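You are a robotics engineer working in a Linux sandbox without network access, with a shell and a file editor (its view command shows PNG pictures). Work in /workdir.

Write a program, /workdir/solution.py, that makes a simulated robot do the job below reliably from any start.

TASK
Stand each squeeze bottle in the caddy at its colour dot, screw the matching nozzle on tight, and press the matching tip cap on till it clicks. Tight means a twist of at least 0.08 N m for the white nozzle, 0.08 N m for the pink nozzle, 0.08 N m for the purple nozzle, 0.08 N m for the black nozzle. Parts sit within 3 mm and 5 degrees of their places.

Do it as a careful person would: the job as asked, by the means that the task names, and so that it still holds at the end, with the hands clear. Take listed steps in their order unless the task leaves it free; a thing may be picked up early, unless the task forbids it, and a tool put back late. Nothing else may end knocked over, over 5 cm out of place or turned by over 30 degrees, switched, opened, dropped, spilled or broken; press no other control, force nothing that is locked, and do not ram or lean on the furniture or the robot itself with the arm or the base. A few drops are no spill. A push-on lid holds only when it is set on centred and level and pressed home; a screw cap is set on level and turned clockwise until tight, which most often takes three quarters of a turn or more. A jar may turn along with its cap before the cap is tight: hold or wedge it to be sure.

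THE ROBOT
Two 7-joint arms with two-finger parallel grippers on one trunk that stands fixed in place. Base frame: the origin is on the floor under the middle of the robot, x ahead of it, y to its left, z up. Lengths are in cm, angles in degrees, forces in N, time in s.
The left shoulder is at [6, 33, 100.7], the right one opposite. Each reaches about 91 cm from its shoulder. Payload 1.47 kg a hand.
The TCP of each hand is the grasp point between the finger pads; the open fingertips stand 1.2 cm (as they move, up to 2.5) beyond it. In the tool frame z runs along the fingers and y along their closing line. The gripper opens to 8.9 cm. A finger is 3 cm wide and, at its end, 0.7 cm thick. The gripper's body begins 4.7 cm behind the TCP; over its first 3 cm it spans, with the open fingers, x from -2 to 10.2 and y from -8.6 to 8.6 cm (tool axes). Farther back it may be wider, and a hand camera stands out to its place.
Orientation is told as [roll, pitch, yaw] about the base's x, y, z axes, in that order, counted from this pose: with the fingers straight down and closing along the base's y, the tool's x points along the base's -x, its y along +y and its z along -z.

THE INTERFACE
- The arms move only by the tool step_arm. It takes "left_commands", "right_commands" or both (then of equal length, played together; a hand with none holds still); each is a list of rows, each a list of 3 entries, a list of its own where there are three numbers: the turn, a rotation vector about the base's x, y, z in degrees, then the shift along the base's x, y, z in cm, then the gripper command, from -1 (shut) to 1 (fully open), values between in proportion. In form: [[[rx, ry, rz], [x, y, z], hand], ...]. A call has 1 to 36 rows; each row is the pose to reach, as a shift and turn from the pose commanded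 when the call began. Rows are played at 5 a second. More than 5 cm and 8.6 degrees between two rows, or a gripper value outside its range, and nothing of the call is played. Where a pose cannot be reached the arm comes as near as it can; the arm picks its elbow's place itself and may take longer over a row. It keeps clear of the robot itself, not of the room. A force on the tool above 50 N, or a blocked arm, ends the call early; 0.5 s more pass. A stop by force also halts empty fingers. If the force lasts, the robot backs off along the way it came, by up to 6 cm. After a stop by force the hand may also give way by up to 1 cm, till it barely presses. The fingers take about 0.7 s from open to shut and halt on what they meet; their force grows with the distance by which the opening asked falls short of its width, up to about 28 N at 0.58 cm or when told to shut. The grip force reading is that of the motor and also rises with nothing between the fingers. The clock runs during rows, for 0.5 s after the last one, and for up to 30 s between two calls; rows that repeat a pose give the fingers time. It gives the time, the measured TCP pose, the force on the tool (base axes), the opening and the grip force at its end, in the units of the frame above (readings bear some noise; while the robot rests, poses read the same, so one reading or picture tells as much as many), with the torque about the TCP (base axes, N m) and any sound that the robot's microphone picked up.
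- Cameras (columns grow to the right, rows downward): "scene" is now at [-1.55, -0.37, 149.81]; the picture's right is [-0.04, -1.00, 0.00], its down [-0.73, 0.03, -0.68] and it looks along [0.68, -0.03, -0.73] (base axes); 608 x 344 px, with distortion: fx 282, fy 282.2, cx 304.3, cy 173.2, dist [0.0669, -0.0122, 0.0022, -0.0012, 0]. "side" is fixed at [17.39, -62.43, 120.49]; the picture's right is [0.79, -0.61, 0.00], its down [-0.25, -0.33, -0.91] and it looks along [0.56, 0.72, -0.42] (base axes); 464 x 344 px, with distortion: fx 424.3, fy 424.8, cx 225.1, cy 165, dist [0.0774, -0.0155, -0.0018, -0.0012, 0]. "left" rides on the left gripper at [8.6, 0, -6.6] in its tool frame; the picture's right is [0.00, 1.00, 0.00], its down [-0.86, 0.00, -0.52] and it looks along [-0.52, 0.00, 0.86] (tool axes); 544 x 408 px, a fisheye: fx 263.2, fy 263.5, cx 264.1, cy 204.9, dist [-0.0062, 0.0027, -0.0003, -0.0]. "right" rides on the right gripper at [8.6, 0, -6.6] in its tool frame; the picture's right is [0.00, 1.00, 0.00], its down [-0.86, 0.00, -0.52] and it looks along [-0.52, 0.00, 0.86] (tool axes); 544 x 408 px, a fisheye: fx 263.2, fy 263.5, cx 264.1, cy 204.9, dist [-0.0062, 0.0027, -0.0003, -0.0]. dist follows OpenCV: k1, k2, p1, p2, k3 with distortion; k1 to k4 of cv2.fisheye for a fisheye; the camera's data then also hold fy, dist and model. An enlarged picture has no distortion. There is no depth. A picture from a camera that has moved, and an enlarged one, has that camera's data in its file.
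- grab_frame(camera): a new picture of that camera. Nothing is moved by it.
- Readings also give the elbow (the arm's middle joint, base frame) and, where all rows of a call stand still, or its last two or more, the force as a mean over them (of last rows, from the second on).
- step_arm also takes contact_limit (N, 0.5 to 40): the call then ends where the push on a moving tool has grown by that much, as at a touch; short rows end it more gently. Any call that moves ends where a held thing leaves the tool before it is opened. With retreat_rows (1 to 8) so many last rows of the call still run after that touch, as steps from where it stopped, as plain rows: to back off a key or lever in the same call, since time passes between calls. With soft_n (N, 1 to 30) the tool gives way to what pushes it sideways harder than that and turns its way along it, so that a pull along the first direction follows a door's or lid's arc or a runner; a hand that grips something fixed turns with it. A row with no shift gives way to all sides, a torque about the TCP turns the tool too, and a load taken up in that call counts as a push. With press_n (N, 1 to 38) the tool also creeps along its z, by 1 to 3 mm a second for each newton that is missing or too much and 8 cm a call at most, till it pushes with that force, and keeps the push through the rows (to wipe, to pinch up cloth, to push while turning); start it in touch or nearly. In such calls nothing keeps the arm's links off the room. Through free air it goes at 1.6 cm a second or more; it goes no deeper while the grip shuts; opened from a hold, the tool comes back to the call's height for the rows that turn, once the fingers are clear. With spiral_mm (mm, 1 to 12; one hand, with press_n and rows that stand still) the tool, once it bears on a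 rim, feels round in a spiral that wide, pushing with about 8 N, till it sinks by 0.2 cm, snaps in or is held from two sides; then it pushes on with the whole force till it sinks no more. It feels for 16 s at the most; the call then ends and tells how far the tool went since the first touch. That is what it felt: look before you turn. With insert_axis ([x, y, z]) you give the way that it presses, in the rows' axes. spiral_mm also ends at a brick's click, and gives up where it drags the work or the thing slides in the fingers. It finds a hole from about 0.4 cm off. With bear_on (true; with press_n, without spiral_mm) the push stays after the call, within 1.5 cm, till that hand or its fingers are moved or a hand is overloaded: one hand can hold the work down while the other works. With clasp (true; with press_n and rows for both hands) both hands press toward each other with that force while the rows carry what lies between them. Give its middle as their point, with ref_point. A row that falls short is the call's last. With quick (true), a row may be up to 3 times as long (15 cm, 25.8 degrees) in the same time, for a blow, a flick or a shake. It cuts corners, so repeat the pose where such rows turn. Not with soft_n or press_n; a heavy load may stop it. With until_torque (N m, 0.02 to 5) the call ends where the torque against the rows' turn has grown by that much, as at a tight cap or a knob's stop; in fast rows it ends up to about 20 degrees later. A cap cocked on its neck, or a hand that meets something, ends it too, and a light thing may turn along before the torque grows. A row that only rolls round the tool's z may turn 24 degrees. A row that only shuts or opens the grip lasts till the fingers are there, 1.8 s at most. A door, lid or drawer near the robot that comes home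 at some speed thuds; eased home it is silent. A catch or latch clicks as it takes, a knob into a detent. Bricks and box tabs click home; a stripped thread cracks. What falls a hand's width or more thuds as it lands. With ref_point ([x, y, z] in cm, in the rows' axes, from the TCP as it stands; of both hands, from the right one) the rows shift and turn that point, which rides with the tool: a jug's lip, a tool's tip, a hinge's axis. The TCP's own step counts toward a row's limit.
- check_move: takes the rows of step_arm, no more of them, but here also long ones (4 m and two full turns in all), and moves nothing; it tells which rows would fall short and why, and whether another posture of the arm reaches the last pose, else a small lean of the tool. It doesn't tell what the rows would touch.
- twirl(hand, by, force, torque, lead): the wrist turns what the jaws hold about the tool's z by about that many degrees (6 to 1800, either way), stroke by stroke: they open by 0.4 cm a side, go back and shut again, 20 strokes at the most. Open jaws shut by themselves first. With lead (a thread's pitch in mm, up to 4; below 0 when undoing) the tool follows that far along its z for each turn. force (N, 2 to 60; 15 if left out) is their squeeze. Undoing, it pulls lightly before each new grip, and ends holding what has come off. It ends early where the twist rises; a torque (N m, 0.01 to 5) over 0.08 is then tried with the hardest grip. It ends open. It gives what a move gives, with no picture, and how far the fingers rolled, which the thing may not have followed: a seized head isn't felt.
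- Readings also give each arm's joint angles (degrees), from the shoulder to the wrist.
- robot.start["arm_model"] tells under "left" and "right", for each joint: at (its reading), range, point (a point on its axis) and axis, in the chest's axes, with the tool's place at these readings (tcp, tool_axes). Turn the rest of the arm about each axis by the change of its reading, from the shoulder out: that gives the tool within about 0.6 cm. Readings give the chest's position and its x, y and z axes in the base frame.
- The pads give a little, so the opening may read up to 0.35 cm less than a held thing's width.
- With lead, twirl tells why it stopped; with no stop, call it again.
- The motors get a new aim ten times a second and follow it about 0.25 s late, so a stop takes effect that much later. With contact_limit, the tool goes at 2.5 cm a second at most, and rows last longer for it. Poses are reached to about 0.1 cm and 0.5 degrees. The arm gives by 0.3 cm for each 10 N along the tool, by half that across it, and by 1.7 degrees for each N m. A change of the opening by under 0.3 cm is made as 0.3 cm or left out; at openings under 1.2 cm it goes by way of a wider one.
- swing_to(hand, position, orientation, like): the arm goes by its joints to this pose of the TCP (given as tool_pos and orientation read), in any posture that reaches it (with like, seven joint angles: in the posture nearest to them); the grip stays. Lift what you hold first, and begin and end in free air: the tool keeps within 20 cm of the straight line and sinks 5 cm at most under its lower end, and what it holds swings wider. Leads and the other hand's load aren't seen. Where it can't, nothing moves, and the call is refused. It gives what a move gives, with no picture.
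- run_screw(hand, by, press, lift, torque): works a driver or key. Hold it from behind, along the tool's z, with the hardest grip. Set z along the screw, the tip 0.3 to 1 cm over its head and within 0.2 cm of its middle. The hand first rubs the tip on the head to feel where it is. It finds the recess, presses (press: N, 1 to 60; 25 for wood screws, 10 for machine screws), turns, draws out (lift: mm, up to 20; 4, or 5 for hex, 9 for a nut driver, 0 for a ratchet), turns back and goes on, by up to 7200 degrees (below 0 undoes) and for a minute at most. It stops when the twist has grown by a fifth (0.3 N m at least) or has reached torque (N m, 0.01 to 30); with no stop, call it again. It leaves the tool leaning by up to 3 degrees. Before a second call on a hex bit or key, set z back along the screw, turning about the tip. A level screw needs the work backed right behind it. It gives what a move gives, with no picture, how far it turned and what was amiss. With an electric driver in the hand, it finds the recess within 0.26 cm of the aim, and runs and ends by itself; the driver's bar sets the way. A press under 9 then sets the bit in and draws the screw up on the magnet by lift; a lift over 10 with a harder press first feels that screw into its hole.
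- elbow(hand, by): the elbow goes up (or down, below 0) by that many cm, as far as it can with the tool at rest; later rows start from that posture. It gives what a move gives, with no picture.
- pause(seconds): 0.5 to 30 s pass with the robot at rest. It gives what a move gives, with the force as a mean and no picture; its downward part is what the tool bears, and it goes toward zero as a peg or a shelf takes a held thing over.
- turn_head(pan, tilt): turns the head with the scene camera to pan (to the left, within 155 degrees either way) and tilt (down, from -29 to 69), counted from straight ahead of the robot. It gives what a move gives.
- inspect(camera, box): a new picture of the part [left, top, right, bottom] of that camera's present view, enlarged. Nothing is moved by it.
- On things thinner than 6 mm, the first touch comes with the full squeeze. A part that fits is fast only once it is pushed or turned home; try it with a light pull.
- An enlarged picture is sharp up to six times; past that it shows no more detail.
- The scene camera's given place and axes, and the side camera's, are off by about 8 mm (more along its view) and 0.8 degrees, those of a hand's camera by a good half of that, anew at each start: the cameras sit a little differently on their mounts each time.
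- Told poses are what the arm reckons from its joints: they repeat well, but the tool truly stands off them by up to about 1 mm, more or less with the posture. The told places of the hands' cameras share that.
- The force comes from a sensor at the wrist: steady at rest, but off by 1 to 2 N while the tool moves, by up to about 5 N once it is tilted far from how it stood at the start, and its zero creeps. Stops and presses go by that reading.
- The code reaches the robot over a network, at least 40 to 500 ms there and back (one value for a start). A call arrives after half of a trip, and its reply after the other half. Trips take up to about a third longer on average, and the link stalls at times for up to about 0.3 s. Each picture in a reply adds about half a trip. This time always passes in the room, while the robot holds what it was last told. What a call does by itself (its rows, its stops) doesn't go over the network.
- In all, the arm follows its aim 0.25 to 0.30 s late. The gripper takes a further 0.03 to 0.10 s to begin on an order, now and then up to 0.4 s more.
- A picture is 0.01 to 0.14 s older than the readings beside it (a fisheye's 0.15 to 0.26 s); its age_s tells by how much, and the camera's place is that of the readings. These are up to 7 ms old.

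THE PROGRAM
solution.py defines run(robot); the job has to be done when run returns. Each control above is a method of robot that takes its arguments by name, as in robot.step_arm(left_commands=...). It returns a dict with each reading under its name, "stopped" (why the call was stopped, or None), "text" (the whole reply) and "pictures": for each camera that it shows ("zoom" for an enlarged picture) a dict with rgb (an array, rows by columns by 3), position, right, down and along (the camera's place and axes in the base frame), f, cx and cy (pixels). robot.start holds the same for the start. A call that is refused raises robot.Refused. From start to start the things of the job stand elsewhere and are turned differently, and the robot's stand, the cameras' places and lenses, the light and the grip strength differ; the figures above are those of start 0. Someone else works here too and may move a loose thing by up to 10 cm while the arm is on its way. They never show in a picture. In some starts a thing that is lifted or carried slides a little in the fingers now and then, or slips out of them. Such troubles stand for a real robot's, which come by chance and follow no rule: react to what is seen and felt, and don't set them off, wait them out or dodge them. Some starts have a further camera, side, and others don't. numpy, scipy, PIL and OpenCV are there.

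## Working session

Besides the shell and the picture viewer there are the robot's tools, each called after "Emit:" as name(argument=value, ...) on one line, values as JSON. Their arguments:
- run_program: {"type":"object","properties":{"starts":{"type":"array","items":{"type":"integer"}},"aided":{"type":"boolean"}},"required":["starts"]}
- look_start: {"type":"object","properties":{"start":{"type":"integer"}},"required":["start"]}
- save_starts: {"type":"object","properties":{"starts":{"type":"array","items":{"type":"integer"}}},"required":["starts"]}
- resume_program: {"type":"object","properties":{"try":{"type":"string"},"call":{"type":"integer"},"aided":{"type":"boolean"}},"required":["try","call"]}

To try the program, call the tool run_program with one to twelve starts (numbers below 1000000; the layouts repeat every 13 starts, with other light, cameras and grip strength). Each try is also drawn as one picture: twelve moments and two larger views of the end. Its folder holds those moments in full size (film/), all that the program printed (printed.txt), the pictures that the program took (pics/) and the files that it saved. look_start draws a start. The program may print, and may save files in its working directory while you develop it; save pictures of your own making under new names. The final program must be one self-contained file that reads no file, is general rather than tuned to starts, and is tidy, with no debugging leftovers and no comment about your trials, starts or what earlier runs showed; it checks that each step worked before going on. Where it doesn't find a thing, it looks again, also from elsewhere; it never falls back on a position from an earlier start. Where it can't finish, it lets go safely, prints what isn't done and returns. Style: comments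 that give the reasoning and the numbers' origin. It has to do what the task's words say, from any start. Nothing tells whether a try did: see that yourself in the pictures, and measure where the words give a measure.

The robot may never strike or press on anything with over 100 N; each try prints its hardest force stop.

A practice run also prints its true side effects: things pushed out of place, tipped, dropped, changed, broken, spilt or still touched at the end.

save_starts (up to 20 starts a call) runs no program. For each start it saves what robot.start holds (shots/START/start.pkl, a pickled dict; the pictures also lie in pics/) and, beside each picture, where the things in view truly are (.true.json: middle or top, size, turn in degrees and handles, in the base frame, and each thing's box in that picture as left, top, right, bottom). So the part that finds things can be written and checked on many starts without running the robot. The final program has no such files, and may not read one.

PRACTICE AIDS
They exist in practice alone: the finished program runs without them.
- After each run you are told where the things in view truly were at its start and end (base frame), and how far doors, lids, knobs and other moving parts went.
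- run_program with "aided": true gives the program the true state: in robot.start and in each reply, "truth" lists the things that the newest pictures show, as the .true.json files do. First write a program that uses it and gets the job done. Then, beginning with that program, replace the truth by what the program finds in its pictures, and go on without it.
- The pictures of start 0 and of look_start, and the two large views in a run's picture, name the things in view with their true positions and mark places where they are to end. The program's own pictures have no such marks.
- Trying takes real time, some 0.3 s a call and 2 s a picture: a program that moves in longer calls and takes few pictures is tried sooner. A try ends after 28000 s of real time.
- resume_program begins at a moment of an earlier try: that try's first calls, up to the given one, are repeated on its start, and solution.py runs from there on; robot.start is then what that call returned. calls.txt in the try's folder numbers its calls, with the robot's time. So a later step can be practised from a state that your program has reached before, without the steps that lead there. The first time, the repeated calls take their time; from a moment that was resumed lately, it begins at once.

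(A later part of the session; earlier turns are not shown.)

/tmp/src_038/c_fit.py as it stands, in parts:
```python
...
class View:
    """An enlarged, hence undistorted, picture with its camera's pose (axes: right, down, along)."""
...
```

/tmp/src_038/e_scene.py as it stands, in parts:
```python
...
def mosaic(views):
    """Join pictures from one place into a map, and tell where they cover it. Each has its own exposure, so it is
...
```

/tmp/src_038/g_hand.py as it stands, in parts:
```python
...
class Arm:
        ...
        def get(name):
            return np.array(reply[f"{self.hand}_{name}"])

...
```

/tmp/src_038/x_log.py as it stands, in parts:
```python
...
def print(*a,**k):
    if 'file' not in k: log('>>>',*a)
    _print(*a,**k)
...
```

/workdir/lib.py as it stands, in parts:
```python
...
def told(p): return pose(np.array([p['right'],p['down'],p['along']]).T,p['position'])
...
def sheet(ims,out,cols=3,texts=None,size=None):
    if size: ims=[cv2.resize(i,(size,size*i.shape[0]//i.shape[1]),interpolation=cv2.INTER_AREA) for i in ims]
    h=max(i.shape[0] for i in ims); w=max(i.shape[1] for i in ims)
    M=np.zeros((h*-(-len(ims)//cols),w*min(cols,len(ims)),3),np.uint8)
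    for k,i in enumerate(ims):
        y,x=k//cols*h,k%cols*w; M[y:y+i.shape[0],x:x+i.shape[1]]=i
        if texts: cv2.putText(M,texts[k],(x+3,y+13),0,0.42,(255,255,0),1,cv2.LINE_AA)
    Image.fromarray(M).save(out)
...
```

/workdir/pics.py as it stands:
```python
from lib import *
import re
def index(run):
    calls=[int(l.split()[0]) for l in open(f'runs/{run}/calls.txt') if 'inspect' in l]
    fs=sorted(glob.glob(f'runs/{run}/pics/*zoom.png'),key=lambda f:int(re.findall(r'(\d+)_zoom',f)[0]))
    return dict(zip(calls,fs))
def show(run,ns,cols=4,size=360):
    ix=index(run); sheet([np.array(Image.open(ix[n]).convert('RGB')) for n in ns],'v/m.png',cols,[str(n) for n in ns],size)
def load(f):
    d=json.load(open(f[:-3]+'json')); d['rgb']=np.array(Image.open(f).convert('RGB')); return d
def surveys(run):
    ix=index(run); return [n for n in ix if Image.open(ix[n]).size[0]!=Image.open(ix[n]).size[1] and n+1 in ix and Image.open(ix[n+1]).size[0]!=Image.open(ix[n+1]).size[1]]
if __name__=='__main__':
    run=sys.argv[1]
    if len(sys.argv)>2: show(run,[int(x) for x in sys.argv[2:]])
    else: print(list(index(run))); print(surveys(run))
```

Emit:
run_program(starts=[177,178,179,180,181,182,183,184,185,186,187,188])

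```text
start 177: the program ran to its end; ended at 1269 s after 758 calls; force stops 0; side effects: none; picture: runs/038_start177/film.png
truly, at the start (base frame, cm): bottle caddy middle [82.7, 4.0, 75.6], turned -81.0 degrees; white squeeze bottle middle [66.4, 0.3, 77.8], turned -6.0 degrees; pink squeeze bottle middle [76.9, 28.1, 77.8], turned 81.0 degrees; purple squeeze bottle middle [72.0, -14.6, 77.8], turned -129.0 degrees; black squeeze bottle middle [70.4, 26.6, 77.8], turned -29.0 degrees; white nozzle middle [71.7, 5.9, 75.3], turned 35.0 degrees; white tip cap middle [60.9, 13.3, 74.7], turned 133.0 degrees; pink nozzle middle [72.9, -5.8, 75.3], turned 82.0 degrees; pink tip cap middle [58.5, 7.1, 74.7], turned 0.0 degrees; purple nozzle middle [67.4, 17.7, 75.3], turned -23.0 degrees; purple tip cap middle [60.2, -8.2, 74.7], turned 68.0 degrees; black nozzle middle [66.4, 12.0, 75.3], turned -161.0 degrees; black tip cap middle [63.8, 5.1, 74.7], turned -10.0 degrees; green dosing cup middle [59.2, -19.8, 76.0], turned 180.0 degrees; green dosing cup middle [59.2, -26.4, 76.0], turned 180.0 degrees; green dosing cup middle [59.2, -33.0, 76.0], turned 180.0 degrees
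truly, at the end (base frame, cm): bottle caddy middle [82.7, 4.1, 75.6], turned -81.0 degrees; white squeeze bottle middle [82.0, 13.0, 78.6], turned 7.0 degrees; pink squeeze bottle middle [83.0, 7.1, 78.6], turned 8.0 degrees; purple squeeze bottle middle [83.9, 1.2, 78.6], turned -82.0 degrees; black squeeze bottle middle [84.8, -4.8, 78.6], turned -82.0 degrees; white nozzle middle [82.0, 13.0, 83.0], turned 8.0 degrees; white tip cap middle [82.0, 13.0, 84.5], turned -156.0 degrees; pink nozzle middle [83.0, 7.1, 83.0], turned 8.0 degrees; pink tip cap middle [83.0, 7.1, 84.5], turned -171.0 degrees; purple nozzle middle [83.9, 1.2, 83.0], turned 8.0 degrees; purple tip cap middle [83.9, 1.2, 84.5], turned -169.0 degrees; black nozzle middle [84.8, -4.8, 83.0], turned -6.0 degrees; black tip cap middle [84.8, -4.8, 84.5], turned 173.0 degrees; label card middle [67.0, 53.0, 91.1], turned -90.0 degrees; green dosing cup middle [59.2, -46.2, 76.0], turned 180.0 degrees; green dosing cup middle [59.2, -39.6, 76.0], turned 180.0 degrees
truly, parts that move: top sink unit drawer slides from 0 (shut) to 475 (open) mm: 0 at the start, 0 to 0 on the way, 0 at the end
purple bottle: in place
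white bottle: in place
pink bottle: in place
black bottle: in place
pink nozzle: in place
pink nozzle: turned by 918 degrees, to a twist of 0.29 N m
purple nozzle: in place
purple nozzle: turned by 909 degrees, to a twist of 0.25 N m
white nozzle: in place
white nozzle: turned by 909 degrees, to a twist of 0.27 N m
black nozzle: in place
black nozzle: turned by 910 degrees, to a twist of 0.37 N m
black tip cap: in place
pink tip cap: in place
purple tip cap: in place
white tip cap: in place
white: done
pink: done
purple: done
black: done

start 178: the program ran to its end; ended at 1550 s after 818 calls; force stops 0; side effects: none; picture: runs/038_start178/film.png
truly, at the start (base frame, cm): bottle caddy middle [78.6, 5.9, 75.6], turned -97.0 degrees; white squeeze bottle middle [62.4, -15.0, 77.8], turned -105.0 degrees; pink squeeze bottle middle [73.4, 28.6, 77.8], turned 3.0 degrees; purple squeeze bottle middle [67.5, -7.5, 77.8], turned 11.0 degrees; black squeeze bottle middle [69.5, 12.9, 77.8], turned -176.0 degrees; white nozzle middle [67.8, -0.6, 75.3], turned -68.0 degrees; white tip cap middle [54.4, 10.7, 74.8], turned 153.0 degrees; pink nozzle middle [62.5, -0.3, 75.3], turned 74.0 degrees; pink tip cap middle [58.6, 27.7, 74.7], turned 40.0 degrees; purple nozzle middle [60.0, 16.2, 75.3], turned 146.0 degrees; purple tip cap middle [60.3, -7.6, 74.7], turned 121.0 degrees; black nozzle middle [61.0, 8.0, 75.3], turned -147.0 degrees; black tip cap middle [54.2, 7.3, 74.7], turned 167.0 degrees; green dosing cup middle [54.2, -19.8, 76.0], turned 180.0 degrees; green dosing cup middle [54.2, -26.4, 76.0], turned 180.0 degrees; green dosing cup middle [54.2, -33.0, 76.0], turned 180.0 degrees
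truly, at the end (base frame, cm): bottle caddy middle [78.6, 5.9, 75.6], turned -97.0 degrees; white squeeze bottle middle [80.4, 14.7, 78.6], turned -98.0 degrees; pink squeeze bottle middle [79.7, 8.8, 78.6], turned -99.0 degrees; purple squeeze bottle middle [78.9, 2.8, 78.6], turned -9.0 degrees; black squeeze bottle middle [78.2, -3.2, 78.6], turned 171.0 degrees; white nozzle middle [80.4, 14.7, 83.0], turned -9.0 degrees; white tip cap middle [80.4, 14.7, 84.5], turned 114.0 degrees; pink nozzle middle [79.7, 8.8, 83.0], turned -10.0 degrees; pink tip cap middle [79.7, 8.8, 84.5], turned -149.0 degrees; purple nozzle middle [78.9, 2.8, 83.0], turned -9.0 degrees; purple tip cap middle [78.9, 2.8, 84.5], turned -173.0 degrees; black nozzle middle [78.2, -3.2, 83.0], turned 6.0 degrees; black tip cap middle [78.2, -3.2, 84.5], turned -173.0 degrees; label card middle [62.0, 53.0, 91.1], turned -90.0 degrees; green dosing cup middle [54.2, -46.2, 76.0], turned 180.0 degrees; green dosing cup middle [54.2, -39.6, 76.0], turned 180.0 degrees
truly, parts that move: top sink unit drawer slides from 0 (shut) to 475 (open) mm: 0 at the start, 0 to 0 on the way, 0 at the end
black bottle: in place
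trouble: the bottle is no longer between the fingers
purple bottle: in place
white bottle: in place
pink bottle: in place
white nozzle: in place
white nozzle: turned by 920 degrees, to a twist of 0.26 N m
black nozzle: in place
black nozzle: turned by 917 degrees, to a twist of 0.33 N m
pink nozzle: in place
pink nozzle: turned by 908 degrees, to a twist of 0.34 N m
purple nozzle: in place
purple nozzle: turned by 913 degrees, to a twist of 0.24 N m
white tip cap: in place
purple tip cap: in place
black tip cap: in place
trouble: there is no way to take the pink tip cap
pink tip cap: drawn into the open
pink tip cap: in place
white: done
pink: done
purple: done
black: done

start 179: the program ran to its end; ended at 1310 s after 802 calls; force stops 0; side effects: none; picture: runs/038_start179/film.png
truly, at the start (base frame, cm): bottle caddy middle [76.9, 11.7, 75.6], turned -88.0 degrees; white squeeze bottle middle [55.0, -13.9, 77.8], turned 1.0 degrees; pink squeeze bottle middle [68.2, 25.9, 77.8], turned -50.0 degrees; purple squeeze bottle middle [70.2, -4.8, 77.8], turned 91.0 degrees; black squeeze bottle middle [55.9, 22.4, 77.8], turned -7.0 degrees; white nozzle middle [61.9, 5.4, 75.3], turned 67.0 degrees; white tip cap middle [57.0, 3.7, 74.7], turned 23.0 degrees; pink nozzle middle [62.6, -7.4, 75.3], turned -38.0 degrees; pink tip cap middle [53.4, 14.0, 74.7], turned 112.0 degrees; purple nozzle middle [62.7, 13.7, 75.3], turned 45.0 degrees; purple tip cap middle [65.5, -13.6, 74.7], turned -132.0 degrees; black nozzle middle [68.7, 13.7, 75.3], turned 179.0 degrees; black tip cap middle [50.9, 0.6, 74.7], turned 128.0 degrees; green dosing cup middle [54.2, -19.8, 76.0], turned 180.0 degrees; green dosing cup middle [54.2, -26.4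, 76.0], turned 180.0 degrees; label card middle [62.0, 53.0, 91.1], turned -90.0 degrees
truly, at the end (base frame, cm): bottle caddy middle [76.9, 11.7, 75.6], turned -88.0 degrees; white squeeze bottle middle [77.4, 20.7, 78.6], turned 90.0 degrees; pink squeeze bottle middle [77.6, 14.7, 78.6], turned -90.0 degrees; purple squeeze bottle middle [77.8, 8.7, 78.6], turned 92.0 degrees; black squeeze bottle middle [78.0, 2.8, 78.6], turned 0.0 degrees; white nozzle middle [77.4, 20.7, 83.0], turned -2.0 degrees; white tip cap middle [77.4, 20.7, 84.5], turned -149.0 degrees; pink nozzle middle [77.6, 14.7, 83.0], turned -1.0 degrees; pink tip cap middle [77.6, 14.7, 84.5], turned -163.0 degrees; purple nozzle middle [77.8, 8.7, 83.0], turned -15.0 degrees; purple tip cap middle [77.8, 8.7, 84.5], turned -169.0 degrees; black nozzle middle [78.0, 2.8, 83.0], turned 29.0 degrees; black tip cap middle [78.0, 2.8, 84.5], turned 166.0 degrees; label card middle [62.0, 53.0, 91.1], turned -90.0 degrees; green dosing cup middle [54.2, -46.2, 76.0], turned 180.0 degrees; green dosing cup middle [54.2, -39.6, 76.0], turned 180.0 degrees
truly, parts that move: top sink unit drawer slides from 0 (shut) to 475 (open) mm: 0 at the start, 0 to 0 on the way, 0 at the end
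purple bottle: in place
black bottle: in place
pink bottle: in place
white bottle: in place
purple nozzle: in place
purple nozzle: turned by 907 degrees, to a twist of 0.35 N m
white nozzle: in place
white nozzle: turned by 905 degrees, to a twist of 0.26 N m
pink nozzle: in place
pink nozzle: turned by 912 degrees, to a twist of 0.29 N m
black nozzle: moved to where it can be taken
black nozzle: in place
black nozzle: turned by 911 degrees, to a twist of 0.30 N m
pink tip cap: in place
trouble: the purple tip cap is not where it was
purple tip cap: in place
black tip cap: in place
trouble: the white tip cap points another way than it seemed
white tip cap: in place
white: done
pink: done
purple: done
black: done

start 180: the program ran to its end; ended at 1227 s after 754 calls; force stops 0; side effects: none; picture: runs/038_start180/film.png
truly, at the start (base frame, cm): bottle caddy middle [76.9, 4.3, 75.6], turned -99.0 degrees; white squeeze bottle middle [59.9, -5.1, 77.8], turned -175.0 degrees; pink squeeze bottle middle [75.1, 24.3, 77.8], turned 101.0 degrees; purple squeeze bottle middle [73.0, -14.1, 77.8], turned -156.0 degrees; black squeeze bottle middle [67.9, 26.6, 77.8], turned 160.0 degrees; white nozzle middle [65.5, 3.0, 75.3], turned -69.0 degrees; white tip cap middle [53.9, -0.2, 74.7], turned 105.0 degrees; pink nozzle middle [67.1, -9.1, 75.3], turned -87.0 degrees; pink tip cap middle [57.5, 18.2, 74.8], turned -177.0 degrees; purple nozzle middle [55.3, 10.7, 75.7], turned 150.0 degrees; purple tip cap middle [61.0, 5.5, 74.7], turned -119.0 degrees; black nozzle middle [61.9, 14.7, 75.3], turned 117.0 degrees; black tip cap middle [59.8, 1.0, 74.7], turned -138.0 degrees; green dosing cup middle [54.2, -19.8, 76.0], turned -180.0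 degrees; green dosing cup middle [54.2, -26.4, 76.0], turned -180.0 degrees; green dosing cup middle [54.2, -33.0, 76.0], turned -180.0 degrees
truly, at the end (base frame, cm): bottle caddy middle [76.9, 4.4, 75.6], turned -99.0 degrees; white squeeze bottle middle [79.1, 13.1, 78.6], turned 169.0 degrees; pink squeeze bottle middle [78.1, 7.2, 78.6], turned 79.0 degrees; purple squeeze bottle middle [77.2, 1.2, 78.6], turned 170.0 degrees; black squeeze bottle middle [76.2, -4.7, 78.6], turned 79.0 degrees; white nozzle middle [79.1, 13.1, 83.0], turned 7.0 degrees; white tip cap middle [79.1, 13.1, 84.5], turned -144.0 degrees; pink nozzle middle [78.1, 7.2, 83.0], turned -12.0 degrees; pink tip cap middle [78.1, 7.2, 84.5], turned 145.0 degrees; purple nozzle middle [77.2, 1.2, 83.0], turned -55.0 degrees; purple tip cap middle [77.2, 1.2, 84.5], turned 170.0 degrees; black nozzle middle [76.2, -4.7, 83.0], turned -26.0 degrees; black tip cap middle [76.2, -4.7, 84.5], turned 171.0 degrees; label card middle [62.0, 53.0, 91.1], turned -90.0 degrees; green dosing cup middle [54.2, -46.2, 76.0], turned -180.0 degrees; green dosing cup middle [54.2, -39.6, 76.0], turned -180.0 degrees
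purple bottle: in place
white bottle: in place
trouble: the bottle is no longer between the fingers
black bottle: in place
pink bottle: in place
purple nozzle: in place
purple nozzle: turned by 915 degrees, to a twist of 0.27 N m
white nozzle: in place
white nozzle: turned by 906 degrees, to a twist of 0.36 N m
pink nozzle: in place
pink nozzle: turned by 914 degrees, to a twist of 0.21 N m
black nozzle: in place
black nozzle: turned by 903 degrees, to a twist of 0.46 N m
pink tip cap: in place
white tip cap: in place
purple tip cap: in place
black tip cap: in place
white: done
pink: done
purple: done
black: done

start 181: the program ran to its end; ended at 1174 s after 736 calls; force stops 0; side effects: none; picture: runs/038_start181/film.png
truly, at the start (base frame, cm): bottle caddy middle [78.0, 5.9, 75.6], turned -96.0 degrees; white squeeze bottle middle [74.2, -10.7, 77.8], turned 171.0 degrees; pink squeeze bottle middle [65.2, 24.2, 77.8], turned 3.0 degrees; purple squeeze bottle middle [66.6, -17.1, 77.8], turned -112.0 degrees; black squeeze bottle middle [57.6, 11.3, 77.8], turned 79.0 degrees; white nozzle middle [65.6, -5.3, 75.3], turned -102.0 degrees; white tip cap middle [58.8, -7.4, 74.7], turned 52.0 degrees; pink nozzle middle [58.1, -2.0, 75.3], turned -73.0 degrees; pink tip cap middle [51.9, 10.4, 74.7], turned 53.0 degrees; purple nozzle middle [67.5, 12.4, 75.7], turned -144.0 degrees; purple tip cap middle [54.4, -10.2, 74.7], turned 63.0 degrees; black nozzle middle [64.0, 4.3, 75.3], turned 10.0 degrees; black tip cap middle [50.8, 6.8, 74.7], turned 57.0 degrees; green dosing cup middle [54.2, -24.8, 76.0], turned 180.0 degrees; green dosing cup middle [54.2, -31.4, 76.0], turned 180.0 degrees; green dosing cup middle [54.2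, -38.0, 76.0], turned 180.0 degrees
truly, at the end (base frame, cm): bottle caddy middle [78.0, 5.9, 75.6], turned -96.0 degrees; white squeeze bottle middle [79.6, 14.8, 78.6], turned 172.0 degrees; pink squeeze bottle middle [79.0, 8.8, 78.6], turned -97.0 degrees; purple squeeze bottle middle [78.4, 2.8, 78.6], turned -98.0 degrees; black squeeze bottle middle [77.8, -3.1, 78.6], turned 82.0 degrees; white nozzle middle [79.6, 14.8, 83.0], turned -7.0 degrees; white tip cap middle [79.6, 14.8, 84.5], turned -157.0 degrees; pink nozzle middle [79.0, 8.8, 83.0], turned 7.0 degrees; pink tip cap middle [79.0, 8.8, 84.5], turned -156.0 degrees; purple nozzle middle [78.4, 2.8, 83.0], turned 12.0 degrees; purple tip cap middle [78.4, 2.8, 84.5], turned -170.0 degrees; black nozzle middle [77.8, -3.1, 83.0], turned -7.0 degrees; black tip cap middle [77.8, -3.1, 84.5], turned 174.0 degrees; label card middle [62.0, 48.0, 91.1], turned -90.0 degrees; green dosing cup middle [54.2, -51.2, 76.0], turned 180.0 degrees; green dosing cup middle [54.2, -44.6, 76.0], turned 180.0 degrees
truly, parts that move: top sink unit drawer slides from 0 (shut) to 475 (open) mm: 0 at the start, 0 to 0 on the way, 0 at the end
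purple bottle: in place
black bottle: in place
white bottle: in place
pink bottle: in place
purple nozzle: in place
purple nozzle: turned by 909 degrees, to a twist of 0.39 N m
pink nozzle: in place
pink nozzle: turned by 910 degrees, to a twist of 0.26 N m
white nozzle: in place
white nozzle: turned by 909 degrees, to a twist of 0.36 N m
trouble: the jaws shut to 0.00 cm, which is not a nozzle's width
black nozzle: in place
black nozzle: turned by 910 degrees, to a twist of 0.26 N m
purple tip cap: in place
black tip cap: in place
white tip cap: in place
pink tip cap: in place
white: done
pink: done
purple: done
black: done

start 182: the program ran to its end; ended at 1457 s after 945 calls; force stops 0; side effects: none; picture: runs/038_start182/film.png
truly, at the start (base frame, cm): bottle caddy middle [80.0, 0.0, 75.6], turned -82.0 degrees; white squeeze bottle middle [70.5, -9.7, 77.8], turned -172.0 degrees; pink squeeze bottle middle [70.6, -2.0, 77.8], turned -103.0 degrees; purple squeeze bottle middle [61.8, -23.6, 77.8], turned -7.0 degrees; black squeeze bottle middle [53.5, 14.8, 77.8], turned 90.0 degrees; white nozzle middle [71.0, -15.1, 75.7], turned 179.0 degrees; white tip cap middle [59.2, -6.5, 74.7], turned 108.0 degrees; pink nozzle middle [60.0, -11.7, 75.3], turned -81.0 degrees; pink tip cap middle [62.4, 1.7, 74.7], turned 167.0 degrees; purple nozzle middle [71.2, 17.2, 75.3], turned 170.0 degrees; purple tip cap middle [49.0, -23.2, 74.7], turned -96.0 degrees; black nozzle middle [62.6, 10.5, 75.3], turned 48.0 degrees; black tip cap middle [50.4, -8.1, 74.7], turned -90.0 degrees; green dosing cup middle [54.2, -29.8, 76.0], turned 180.0 degrees; green dosing cup middle [54.2, -36.4, 76.0], turned 180.0 degrees; green dosing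 cup middle [54.2, -43.0, 76.0], turned 180.0 degrees
truly, at the end (base frame, cm): bottle caddy middle [80.0, -0.1, 75.6], turned -82.0 degrees; white squeeze bottle middle [79.5, 8.9, 78.6], turned -173.0 degrees; pink squeeze bottle middle [80.3, 3.0, 78.6], turned -84.0 degrees; purple squeeze bottle middle [81.2, -3.0, 78.6], turned 7.0 degrees; black squeeze bottle middle [82.0, -8.9, 78.6], turned 96.0 degrees; white nozzle middle [79.5, 8.9, 83.0], turned 36.0 degrees; white tip cap middle [79.5, 8.9, 84.5], turned -173.0 degrees; pink nozzle middle [80.3, 3.0, 83.0], turned 6.0 degrees; pink tip cap middle [80.3, 3.0, 84.5], turned 172.0 degrees; purple nozzle middle [81.2, -3.0, 83.0], turned 6.0 degrees; purple tip cap middle [81.2, -3.0, 84.5], turned 174.0 degrees; black nozzle middle [82.0, -8.9, 83.0], turned -61.0 degrees; black tip cap middle [82.0, -8.9, 84.5], turned 157.0 degrees; label card middle [62.0, 43.0, 91.1], turned -90.0 degrees; green dosing cup middle [54.2, -49.6, 76.0], turned 180.0 degrees; green dosing cup middle [54.2, -43.0, 76.0], turned 180.0 degrees
truly, parts that move: top sink unit drawer slides from 0 (shut) to 475 (open) mm: 0 at the start, 0 to 0 on the way, 0 at the end
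pink bottle: in place
white bottle: in place
purple bottle: in place
black bottle: in place
trouble: the jaws shut to 0.00 cm, which is not a nozzle's width
pink nozzle: in place
pink nozzle: turned by 919 degrees, to a twist of 0.21 N m
purple nozzle: in place
purple nozzle: turned by 907 degrees, to a twist of 0.35 N m
black nozzle: in place
black nozzle: turned by 910 degrees, to a twist of 0.24 N m
trouble: the white nozzle points another way than it seemed
white nozzle: in place
white nozzle: turned by 915 degrees, to a twist of 0.24 N m
black tip cap: in place
white tip cap: in place
purple tip cap: in place
pink tip cap: in place
white: done
pink: done
purple: done
black: done

start 183: the program ran to its end; ended at 1348 s after 801 calls; force stops 0; side effects: none; picture: runs/038_start183/film.png
truly, at the start (base frame, cm): bottle caddy middle [79.2, 10.0, 75.6], turned -87.0 degrees; white squeeze bottle middle [56.7, -8.4, 77.8], turned 100.0 degrees; pink squeeze bottle middle [68.8, 25.6, 77.8], turned 0.0 degrees; purple squeeze bottle middle [67.5, -7.9, 77.8], turned 105.0 degrees; black squeeze bottle middle [53.9, 25.8, 77.8], turned 36.0 degrees; white nozzle middle [69.8, 2.7, 75.3], turned -133.0 degrees; white tip cap middle [59.1, 28.5, 74.7], turned 97.0 degrees; pink nozzle middle [59.5, 2.1, 75.3], turned -177.0 degrees; pink tip cap middle [59.7, 7.8, 74.7], turned -106.0 degrees; purple nozzle middle [66.4, 18.1, 75.3], turned 153.0 degrees; purple tip cap middle [54.8, -2.1, 74.7], turned 36.0 degrees; black nozzle middle [70.6, 10.2, 75.3], turned -60.0 degrees; black tip cap middle [57.3, 12.2, 74.7], turned -98.0 degrees; green dosing cup middle [54.2, -14.8, 76.0], turned 180.0 degrees; green dosing cup middle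 [54.2, -21.4, 76.0], turned 180.0 degrees; green dosing cup middle [54.2, -28.0, 76.0], turned 180.0 degrees
truly, at the end (base frame, cm): bottle caddy middle [79.2, 10.0, 75.6], turned -87.0 degrees; white squeeze bottle middle [79.5, 19.1, 78.6], turned 91.0 degrees; pink squeeze bottle middle [79.8, 13.1, 78.6], turned 1.0 degrees; purple squeeze bottle middle [80.1, 7.1, 78.6], turned 91.0 degrees; black squeeze bottle middle [80.4, 1.0, 78.6], turned 2.0 degrees; white nozzle middle [79.5, 19.1, 83.0], turned 30.0 degrees; white tip cap middle [79.5, 19.1, 84.5], turned -169.0 degrees; pink nozzle middle [79.8, 13.1, 83.0], turned 6.0 degrees; pink tip cap middle [79.8, 13.1, 84.5], turned -176.0 degrees; purple nozzle middle [80.1, 7.1, 83.0], turned 2.0 degrees; purple tip cap middle [80.1, 7.1, 84.5], turned 160.0 degrees; black nozzle middle [80.4, 1.0, 83.0], turned 2.0 degrees; black tip cap middle [80.4, 1.0, 84.5], turned -177.0 degrees; label card middle [62.0, 58.0, 91.1], turned -90.0 degrees; green dosing cup middle [54.2, -41.2, 76.0], turned 180.0 degrees; green dosing cup middle [54.2, -34.6, 76.0], turned 180.0 degrees
truly, parts that move: top sink unit drawer slides from 0 (shut) to 475 (open) mm: 0 at the start, 0 to 0 on the way, 0 at the end
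black bottle: in place
white bottle: in place
purple bottle: in place
pink bottle: in place
black nozzle: in place
black nozzle: turned by 914 degrees, to a twist of 0.31 N m
purple nozzle: in place
purple nozzle: turned by 940 degrees, to a twist of 0.26 N m
pink nozzle: in place
pink nozzle: turned by 906 degrees, to a twist of 0.31 N m
white nozzle: in place
white nozzle: turned by 944 degrees, to a twist of 0.38 N m
purple tip cap: in place
black tip cap: in place
pink tip cap: in place
trouble: there is no way to take the white tip cap
white tip cap: drawn into the open
white tip cap: in place
white: done
pink: done
purple: done
black: done

start 184: the program ran to its end; ended at 1402 s after 747 calls; force stops 0; side effects: none; picture: runs/038_start184/film.png
truly, at the start (base frame, cm): bottle caddy middle [78.8, 9.7, 75.6], turned -86.0 degrees; white squeeze bottle middle [55.6, -3.1, 77.8], turned -63.0 degrees; pink squeeze bottle middle [77.2, 32.7, 77.8], turned -156.0 degrees; purple squeeze bottle middle [67.5, -0.3, 77.8], turned 13.0 degrees; black squeeze bottle middle [70.7, 34.3, 77.8], turned -16.0 degrees; white nozzle middle [70.7, 16.3, 75.3], turned 86.0 degrees; white tip cap middle [63.0, 15.2, 74.7], turned -4.0 degrees; pink nozzle middle [63.1, 5.2, 75.3], turned -90.0 degrees; pink tip cap middle [56.0, 20.8, 74.7], turned -3.0 degrees; purple nozzle middle [65.9, 26.2, 75.3], turned -170.0 degrees; purple tip cap middle [51.9, 12.0, 74.7], turned 56.0 degrees; black nozzle middle [70.0, 8.3, 75.3], turned 16.0 degrees; black tip cap middle [52.9, 6.7, 74.7], turned -161.0 degrees; green dosing cup middle [54.2, -14.8, 76.0], turned -180.0 degrees; green dosing cup middle [54.2, -21.4, 76.0], turned -180.0 degrees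; green dosing cup middle [54.2, -28.0, 76.0], turned -180.0 degrees
truly, at the end (base frame, cm): bottle caddy middle [78.8, 9.7, 75.6], turned -86.0 degrees; white squeeze bottle middle [78.9, 18.7, 78.6], turned -88.0 degrees; pink squeeze bottle middle [79.4, 12.7, 78.6], turned -177.0 degrees; purple squeeze bottle middle [79.8, 6.8, 78.6], turned 3.0 degrees; black squeeze bottle middle [80.2, 0.8, 78.6], turned -87.0 degrees; white nozzle middle [78.9, 18.7, 83.0], turned 1.0 degrees; white tip cap middle [78.9, 18.7, 84.5], turned -146.0 degrees; pink nozzle middle [79.4, 12.7, 83.0], turned 18.0 degrees; pink tip cap middle [79.4, 12.7, 84.5], turned -161.0 degrees; purple nozzle middle [79.8, 6.8, 83.0], turned 2.0 degrees; purple tip cap middle [79.8, 6.8, 84.5], turned -162.0 degrees; black nozzle middle [80.2, 0.8, 83.0], turned -11.0 degrees; black tip cap middle [80.2, 0.8, 84.5], turned -175.0 degrees; label card middle [62.0, 58.0, 91.1], turned -90.0 degrees; green dosing cup middle [54.2, -41.2, 76.0], turned -180.0 degrees; green dosing cup middle [54.2, -34.6, 76.0], turned -180.0 degrees
truly, parts that move: top sink unit drawer slides from 0 (shut) to 475 (open) mm: 0 at the start, 0 to 0 on the way, 0 at the end
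purple bottle: in place
black bottle: in place
white bottle: in place
pink bottle: in place
pink nozzle: in place
pink nozzle: turned by 919 degrees, to a twist of 0.32 N m
purple nozzle: in place
purple nozzle: turned by 923 degrees, to a twist of 0.24 N m
white nozzle: in place
white nozzle: turned by 922 degrees, to a twist of 0.34 N m
black nozzle: in place
black nozzle: turned by 905 degrees, to a twist of 0.29 N m
purple tip cap: in place
white tip cap: in place
black tip cap: in place
pink tip cap: in place
white: done
pink: done
purple: done
black: done

start 185: the program ran to its end; ended at 1434 s after 785 calls; force stops 0; side effects: none; picture: runs/038_start185/film.png
truly, at the start (base frame, cm): bottle caddy middle [80.6, 17.7, 75.6], turned -86.0 degrees; white squeeze bottle middle [61.8, 8.8, 77.8], turned -176.0 degrees; pink squeeze bottle middle [73.7, 37.6, 77.8], turned -4.0 degrees; purple squeeze bottle middle [68.4, -1.9, 77.8], turned 67.0 degrees; black squeeze bottle middle [71.1, 24.0, 77.8], turned -92.0 degrees; white nozzle middle [71.4, 18.1, 75.7], turned 174.0 degrees; white tip cap middle [60.0, 23.6, 74.7], turned 22.0 degrees; pink nozzle middle [64.7, 16.5, 75.3], turned 68.0 degrees; pink tip cap middle [57.2, 37.1, 74.7], turned -140.0 degrees; purple nozzle middle [60.3, 30.0, 75.3], turned 1.0 degrees; purple tip cap middle [65.7, 4.2, 74.7], turned -86.0 degrees; black nozzle middle [55.4, 22.2, 75.3], turned 88.0 degrees; black tip cap middle [58.3, 3.4, 74.8], turned 173.0 degrees; label card middle [62.0, 63.0, 91.1], turned -90.0 degrees; green dosing cup middle [54.2, -9.8, 76.0], turned 180.0 degrees; green dosing cup middle [54.2, -16.4, 76.0], turned 180.0 degrees
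truly, at the end (base frame, cm): bottle caddy middle [80.6, 17.7, 75.6], turned -86.0 degrees; white squeeze bottle middle [80.8, 26.7, 78.6], turned -178.0 degrees; pink squeeze bottle middle [81.2, 20.7, 78.6], turned -88.0 degrees; purple squeeze bottle middle [81.5, 14.7, 78.6], turned 92.0 degrees; black squeeze bottle middle [81.9, 8.7, 78.6], turned -87.0 degrees; white nozzle middle [80.8, 26.7, 83.0], turned -18.0 degrees; white tip cap middle [80.8, 26.7, 84.5], turned -145.0 degrees; pink nozzle middle [81.2, 20.7, 83.0], turned 2.0 degrees; pink tip cap middle [81.2, 20.7, 84.5], turned -14.0 degrees; purple nozzle middle [81.5, 14.7, 83.0], turned -13.0 degrees; purple tip cap middle [81.5, 14.7, 84.5], turned -160.0 degrees; black nozzle middle [81.9, 8.7, 83.0], turned -12.0 degrees; black tip cap middle [81.9, 8.7, 84.5], turned 176.0 degrees; label card middle [62.0, 63.0, 91.1], turned -90.0 degrees; green dosing cup middle [54.2, -36.2, 76.0], turned 180.0 degrees; green dosing cup middle [54.2, -29.6, 76.0], turned 180.0 degrees
truly, parts that move: top sink unit drawer slides from 0 (shut) to 475 (open) mm: 0 at the start, 0 to 0 on the way, 0 at the end
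white bottle: in place
purple bottle: in place
black bottle: in place
pink bottle: in place
white nozzle: in place
white nozzle: turned by 911 degrees, to a twist of 0.34 N m
pink nozzle: in place
pink nozzle: turned by 910 degrees, to a twist of 0.22 N m
purple nozzle: in place
purple nozzle: turned by 911 degrees, to a twist of 0.27 N m
black nozzle: in place
black nozzle: turned by 910 degrees, to a twist of 0.48 N m
black tip cap: in place
white tip cap: in place
purple tip cap: in place
trouble: the tip cap is no longer between the fingers
pink tip cap: in place
white: done
pink: done
purple: done
black: done

start 186: the program ran to its end; ended at 1416 s after 741 calls; force stops 0; side effects: none; picture: runs/038_start186/film.png
truly, at the start (base frame, cm): bottle caddy middle [81.8, 4.3, 75.6], turned -91.0 degrees; white squeeze bottle middle [58.5, -18.1, 77.8], turned 128.0 degrees; pink squeeze bottle middle [70.8, 12.9, 77.8], turned -99.0 degrees; purple squeeze bottle middle [71.4, -16.5, 77.8], turned -40.0 degrees; black squeeze bottle middle [71.6, 21.5, 77.8], turned -7.0 degrees; white nozzle middle [73.9, -5.7, 75.3], turned 175.0 degrees; white tip cap middle [70.1, -1.6, 74.8], turned -159.0 degrees; pink nozzle middle [64.3, -7.0, 75.3], turned 4.0 degrees; pink tip cap middle [60.1, 9.7, 74.7], turned -23.0 degrees; purple nozzle middle [65.8, 17.2, 75.3], turned -94.0 degrees; purple tip cap middle [66.0, -0.3, 74.7], turned -18.0 degrees; black nozzle middle [71.4, 3.6, 75.3], turned -115.0 degrees; black tip cap middle [60.5, -11.5, 74.7], turned -66.0 degrees; green dosing cup middle [59.2, -24.8, 76.0], turned 180.0 degrees; green dosing cup middle [59.2, -31.4, 76.0], turned 180.0 degrees; green dosing cup middle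 [59.2, -38.0, 76.0], turned 180.0 degrees
truly, at the end (base frame, cm): bottle caddy middle [81.8, 4.4, 75.6], turned -91.0 degrees; white squeeze bottle middle [82.8, 13.3, 78.6], turned 177.0 degrees; pink squeeze bottle middle [82.6, 7.3, 78.6], turned -92.0 degrees; purple squeeze bottle middle [82.5, 1.3, 78.6], turned -2.0 degrees; black squeeze bottle middle [82.4, -4.7, 78.6], turned -93.0 degrees; white nozzle middle [82.8, 13.3, 83.0], turned -5.0 degrees; white tip cap middle [82.8, 13.3, 84.5], turned -160.0 degrees; pink nozzle middle [82.6, 7.3, 83.0], turned -17.0 degrees; pink tip cap middle [82.6, 7.3, 84.5], turned -165.0 degrees; purple nozzle middle [82.5, 1.3, 83.0], turned 21.0 degrees; purple tip cap middle [82.5, 1.3, 84.5], turned -166.0 degrees; black nozzle middle [82.4, -4.7, 83.0], turned 5.0 degrees; black tip cap middle [82.4, -4.7, 84.5], turned 165.0 degrees; label card middle [67.0, 48.0, 91.1], turned -90.0 degrees; green dosing cup middle [59.2, -51.2, 76.0], turned 180.0 degrees; green dosing cup middle [59.2, -44.6, 76.0], turned 180.0 degrees
truly, parts that move: top sink unit drawer slides from 0 (shut) to 475 (open) mm: 0 at the start, 0 to 0 on the way, 0 at the end
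purple bottle: in place
pink bottle: in place
white bottle: in place
black bottle: in place
pink nozzle: in place
pink nozzle: turned by 911 degrees, to a twist of 0.28 N m
purple nozzle: in place
purple nozzle: turned by 910 degrees, to a twist of 0.22 N m
black nozzle: in place
black nozzle: turned by 920 degrees, to a twist of 0.24 N m
white nozzle: in place
white nozzle: turned by 911 degrees, to a twist of 0.28 N m
white tip cap: in place
purple tip cap: in place
pink tip cap: in place
black tip cap: in place
white: done
pink: done
purple: done
black: done

start 187: the program ran to its end; ended at 1213 s after 762 calls; force stops 0; side effects: none; picture: runs/038_start187/film.png
truly, at the start (base frame, cm): bottle caddy middle [76.7, 5.1, 75.6], turned -85.0 degrees; white squeeze bottle middle [67.6, -4.3, 77.8], turned -92.0 degrees; pink squeeze bottle middle [76.5, 26.2, 77.8], turned 168.0 degrees; purple squeeze bottle middle [64.4, -14.1, 77.8], turned 17.0 degrees; black squeeze bottle middle [58.9, 25.4, 77.8], turned 154.0 degrees; white nozzle middle [59.8, 9.3, 75.7], turned 171.0 degrees; white tip cap middle [54.7, 6.0, 74.7], turned -25.0 degrees; pink nozzle middle [59.4, 3.4, 75.7], turned 170.0 degrees; pink tip cap middle [64.5, 22.8, 74.7], turned -149.0 degrees; purple nozzle middle [60.4, 15.8, 75.3], turned 83.0 degrees; purple tip cap middle [57.1, -3.7, 74.7], turned -52.0 degrees; black nozzle middle [67.9, 12.4, 75.3], turned 110.0 degrees; black tip cap middle [53.5, 2.1, 74.7], turned -1.0 degrees; green dosing cup middle [54.2, -19.8, 76.0], turned -180.0 degrees; green dosing cup middle [54.2, -26.4, 76.0], turned -180.0 degrees; green dosing cup middle [54.2, -33.0, 76.0], turned -180.0 degrees
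truly, at the end (base frame, cm): bottle caddy middle [76.7, 5.1, 75.6], turned -86.0 degrees; white squeeze bottle middle [76.8, 14.1, 78.6], turned -86.0 degrees; pink squeeze bottle middle [77.2, 8.1, 78.6], turned 92.0 degrees; purple squeeze bottle middle [77.7, 2.1, 78.6], turned 93.0 degrees; black squeeze bottle middle [78.2, -3.9, 78.6], turned 93.0 degrees; white nozzle middle [76.8, 14.1, 83.0], turned -5.0 degrees; white tip cap middle [76.8, 14.1, 84.5], turned -175.0 degrees; pink nozzle middle [77.2, 8.1, 83.0], turned -8.0 degrees; pink tip cap middle [77.2, 8.1, 84.5], turned -160.0 degrees; purple nozzle middle [77.7, 2.1, 83.0], turned -13.0 degrees; purple tip cap middle [77.7, 2.1, 84.5], turned -161.0 degrees; black nozzle middle [78.2, -3.9, 83.0], turned 4.0 degrees; black tip cap middle [78.2, -3.9, 84.5], turned -176.0 degrees; label card middle [62.0, 53.0, 91.1], turned -90.0 degrees; green dosing cup middle [54.2, -46.2, 76.0], turned -180.0 degrees; green dosing cup middle [54.2, -39.6, 76.0], turned -180.0 degrees
truly, parts that move: top sink unit drawer slides from 0 (shut) to 475 (open) mm: 0 at the start, 0 to 0 on the way, 0 at the end
white bottle: in place
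purple bottle: in place
black bottle: in place
pink bottle: in place
pink nozzle: in place
pink nozzle: turned by 911 degrees, to a twist of 0.21 N m
white nozzle: in place
white nozzle: turned by 908 degrees, to a twist of 0.31 N m
purple nozzle: in place
purple nozzle: turned by 911 degrees, to a twist of 0.45 N m
black nozzle: in place
black nozzle: turned by 908 degrees, to a twist of 0.37 N m
purple tip cap: in place
black tip cap: in place
pink tip cap: in place
trouble: the white tip cap points another way than it seemed
white tip cap: in place
white: done
pink: done
purple: done
black: done

start 188: the program ran to its end; ended at 1733 s after 909 calls; force stops 0; side effects: none; picture: runs/038_start188/film.png
truly, at the start (base frame, cm): bottle caddy middle [77.3, -3.1, 75.6], turned -91.0 degrees; white squeeze bottle middle [66.7, -16.2, 77.8], turned -86.0 degrees; pink squeeze bottle middle [74.3, 14.9, 77.8], turned 104.0 degrees; purple squeeze bottle middle [76.3, -24.2, 77.8], turned -115.0 degrees; black squeeze bottle middle [62.6, 15.1, 77.8], turned 136.0 degrees; white nozzle middle [66.7, -8.7, 75.3], turned 156.0 degrees; white tip cap middle [57.4, -8.0, 74.7], turned -92.0 degrees; pink nozzle middle [62.0, -22.6, 75.3], turned -98.0 degrees; pink tip cap middle [60.2, 2.9, 74.7], turned -98.0 degrees; purple nozzle middle [61.5, 8.0, 75.3], turned -31.0 degrees; purple tip cap middle [51.2, -17.1, 74.7], turned -146.0 degrees; black nozzle middle [69.4, 2.5, 75.3], turned 50.0 degrees; black tip cap middle [54.0, 0.0, 74.7], turned -156.0 degrees; green dosing cup middle [54.2, -29.8, 76.0], turned 180.0 degrees; green dosing cup middle [54.2, -36.4, 76.0], turned 180.0 degrees; green dosing cup middle [54.2, -43.0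, 76.0], turned 180.0 degrees
truly, at the end (base frame, cm): bottle caddy middle [77.4, -3.0, 75.6], turned -91.0 degrees; white squeeze bottle middle [78.3, 5.9, 78.6], turned -93.0 degrees; pink squeeze bottle middle [78.2, -0.1, 78.6], turned 87.0 degrees; purple squeeze bottle middle [78.1, -6.0, 78.6], turned -94.0 degrees; black squeeze bottle middle [77.9, -12.1, 78.6], turned 87.0 degrees; white nozzle middle [78.3, 5.9, 83.0], turned -12.0 degrees; white tip cap middle [78.3, 5.9, 84.5], turned 122.0 degrees; pink nozzle middle [78.2, -0.1, 83.0], turned 13.0 degrees; pink tip cap middle [78.2, -0.1, 84.5], turned 163.0 degrees; purple nozzle middle [78.1, -6.0, 83.0], turned 11.0 degrees; purple tip cap middle [78.1, -6.0, 84.5], turned 149.0 degrees; black nozzle middle [77.9, -12.1, 83.0], turned -2.0 degrees; black tip cap middle [77.9, -12.1, 84.5], turned -113.0 degrees; label card middle [62.0, 43.0, 91.1], turned -90.0 degrees; green dosing cup middle [54.2, -49.6, 76.0], turned 180.0 degrees; green dosing cup middle [54.2, -43.0, 76.0], turned 180.0 degrees
truly, parts that move: top sink unit drawer slides from 0 (shut) to 475 (open) mm: 0 at the start, 0 to 0 on the way, 0 at the end
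purple bottle: in place
pink bottle: in place
white bottle: in place
black bottle: in place
black nozzle: in place
black nozzle: turned by 905 degrees, to a twist of 0.28 N m
pink nozzle: in place
pink nozzle: turned by 908 degrees, to a twist of 0.22 N m
purple nozzle: in place
purple nozzle: turned by 920 degrees, to a twist of 0.27 N m
white nozzle: in place
white nozzle: turned by 911 degrees, to a twist of 0.38 N m
trouble: the jaws shut to 0.00 cm, which is not a tip cap's width
pink tip cap: in place
purple tip cap: in place
trouble: the tip cap has slid too far in the fingers to be set in its place
white tip cap: in place
black tip cap: in place
white: done
pink: done
purple: done
black: done
```

```bash
cd /workdir; cat > t32.py <<'E'
from pics import *
for s in (181,182,188):
    run=f'038_start{s}'; L=[l.split() for l in open(f'runs/{run}/calls.txt')]
    seq=''.join({'inspect':'i','step_arm':'s','swing_to':'w'}.get(l[3],'?') for l in L)
    # an empty grip: one close look, a few steps, then the swings to the survey and its two pictures
    print(s,[(int(L[m.start()+2][0]),m.group()) for m in re.finditer(r'wsis{5,8}w+ssiisi',seq)])
E
python t32.py; tail -3 runs/038_start181/calls.txt
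```

```text
181 [(472, 'wsisssssswwwwwssiisi')]
182 [(182, 'wsisssssswwwssiisi')]
188 [(659, 'wsisssssswwwssiisi')]
734 1170.5 s swing_to
735 1172.1 s swing_to
736 1174.1 s step_arm
```

View /workdir/runs/038_start188/film.png

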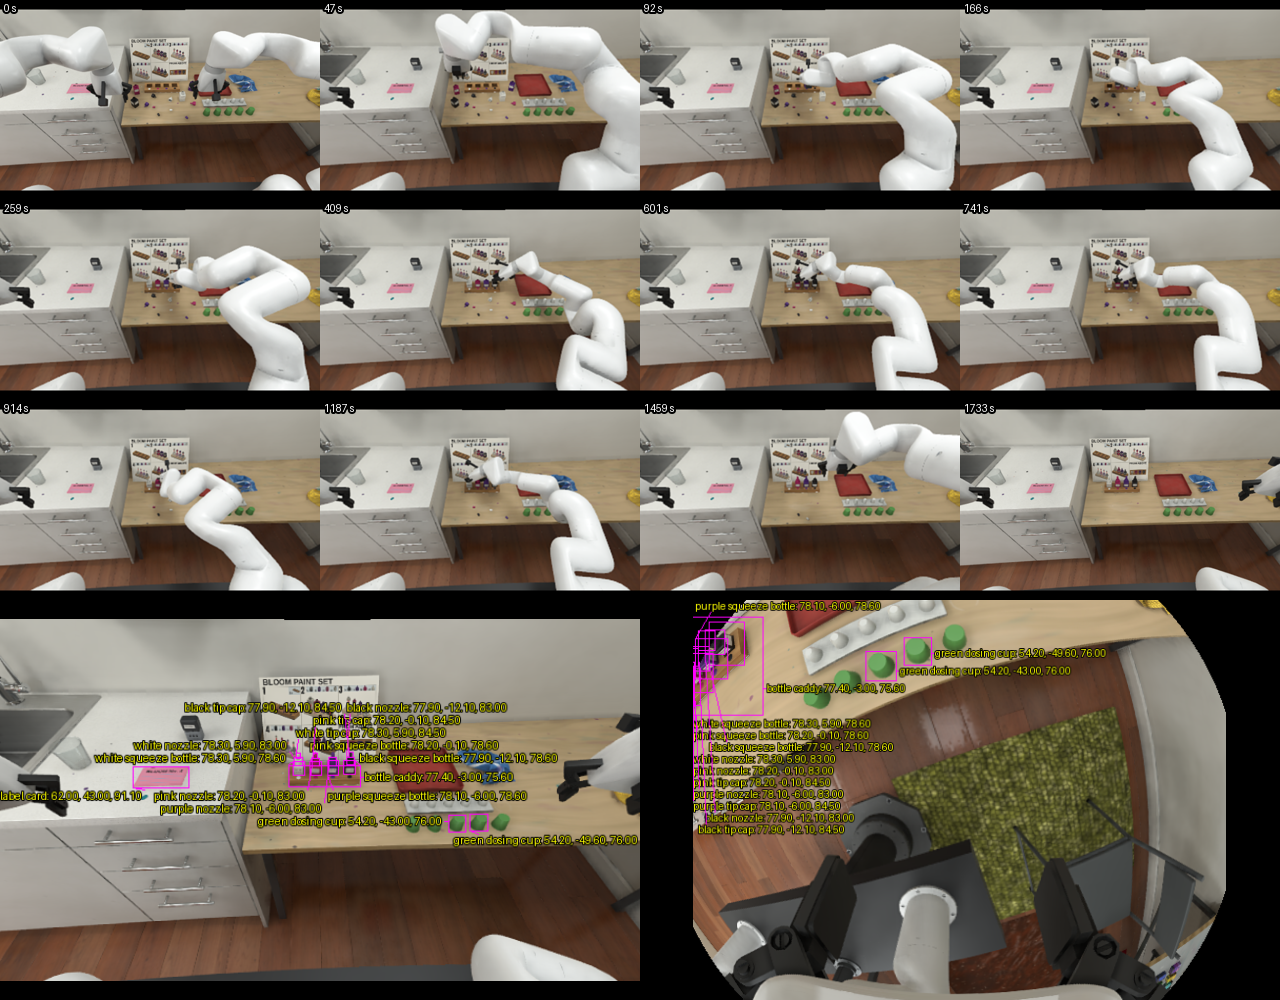

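```bash
cd /workdir; cat > t33.py <<'E'
from pics import *
ims=[];tx=[]
for s,n in ((181,472),(182,182),(188,659)):
    run=f'038_start{s}'; ix=index(run); L=[l.split() for l in open(f'runs/{run}/calls.txt')]
    seq=''.join({'inspect':'i','step_arm':'s','swing_to':'w'}.get(l[3],'?') for l in L)
    sv=[m.start()+4 for m in re.finditer('wssii',seq)]
    def mos(k):
        v,_=mosaic([View(p,told(p)) for p in (load(ix[k]),load(ix[k+1]))]); return v.rgb.clip(0,255).astype(np.uint8)[60:460,200:700][::-1,::-1]
    a=max(k for k in sv if k<n); b=min(k for k in sv if k>n)
    ims+=[mos(a),cv2.resize(load(ix[n])['rgb'],(400,400)),mos(b)]; tx+=[f'{s} {a}',f'{n}',f'{b}']
sheet(ims,'v/m.png',3,tx,400)
E
python t33.py
```

```text
(no output)
```

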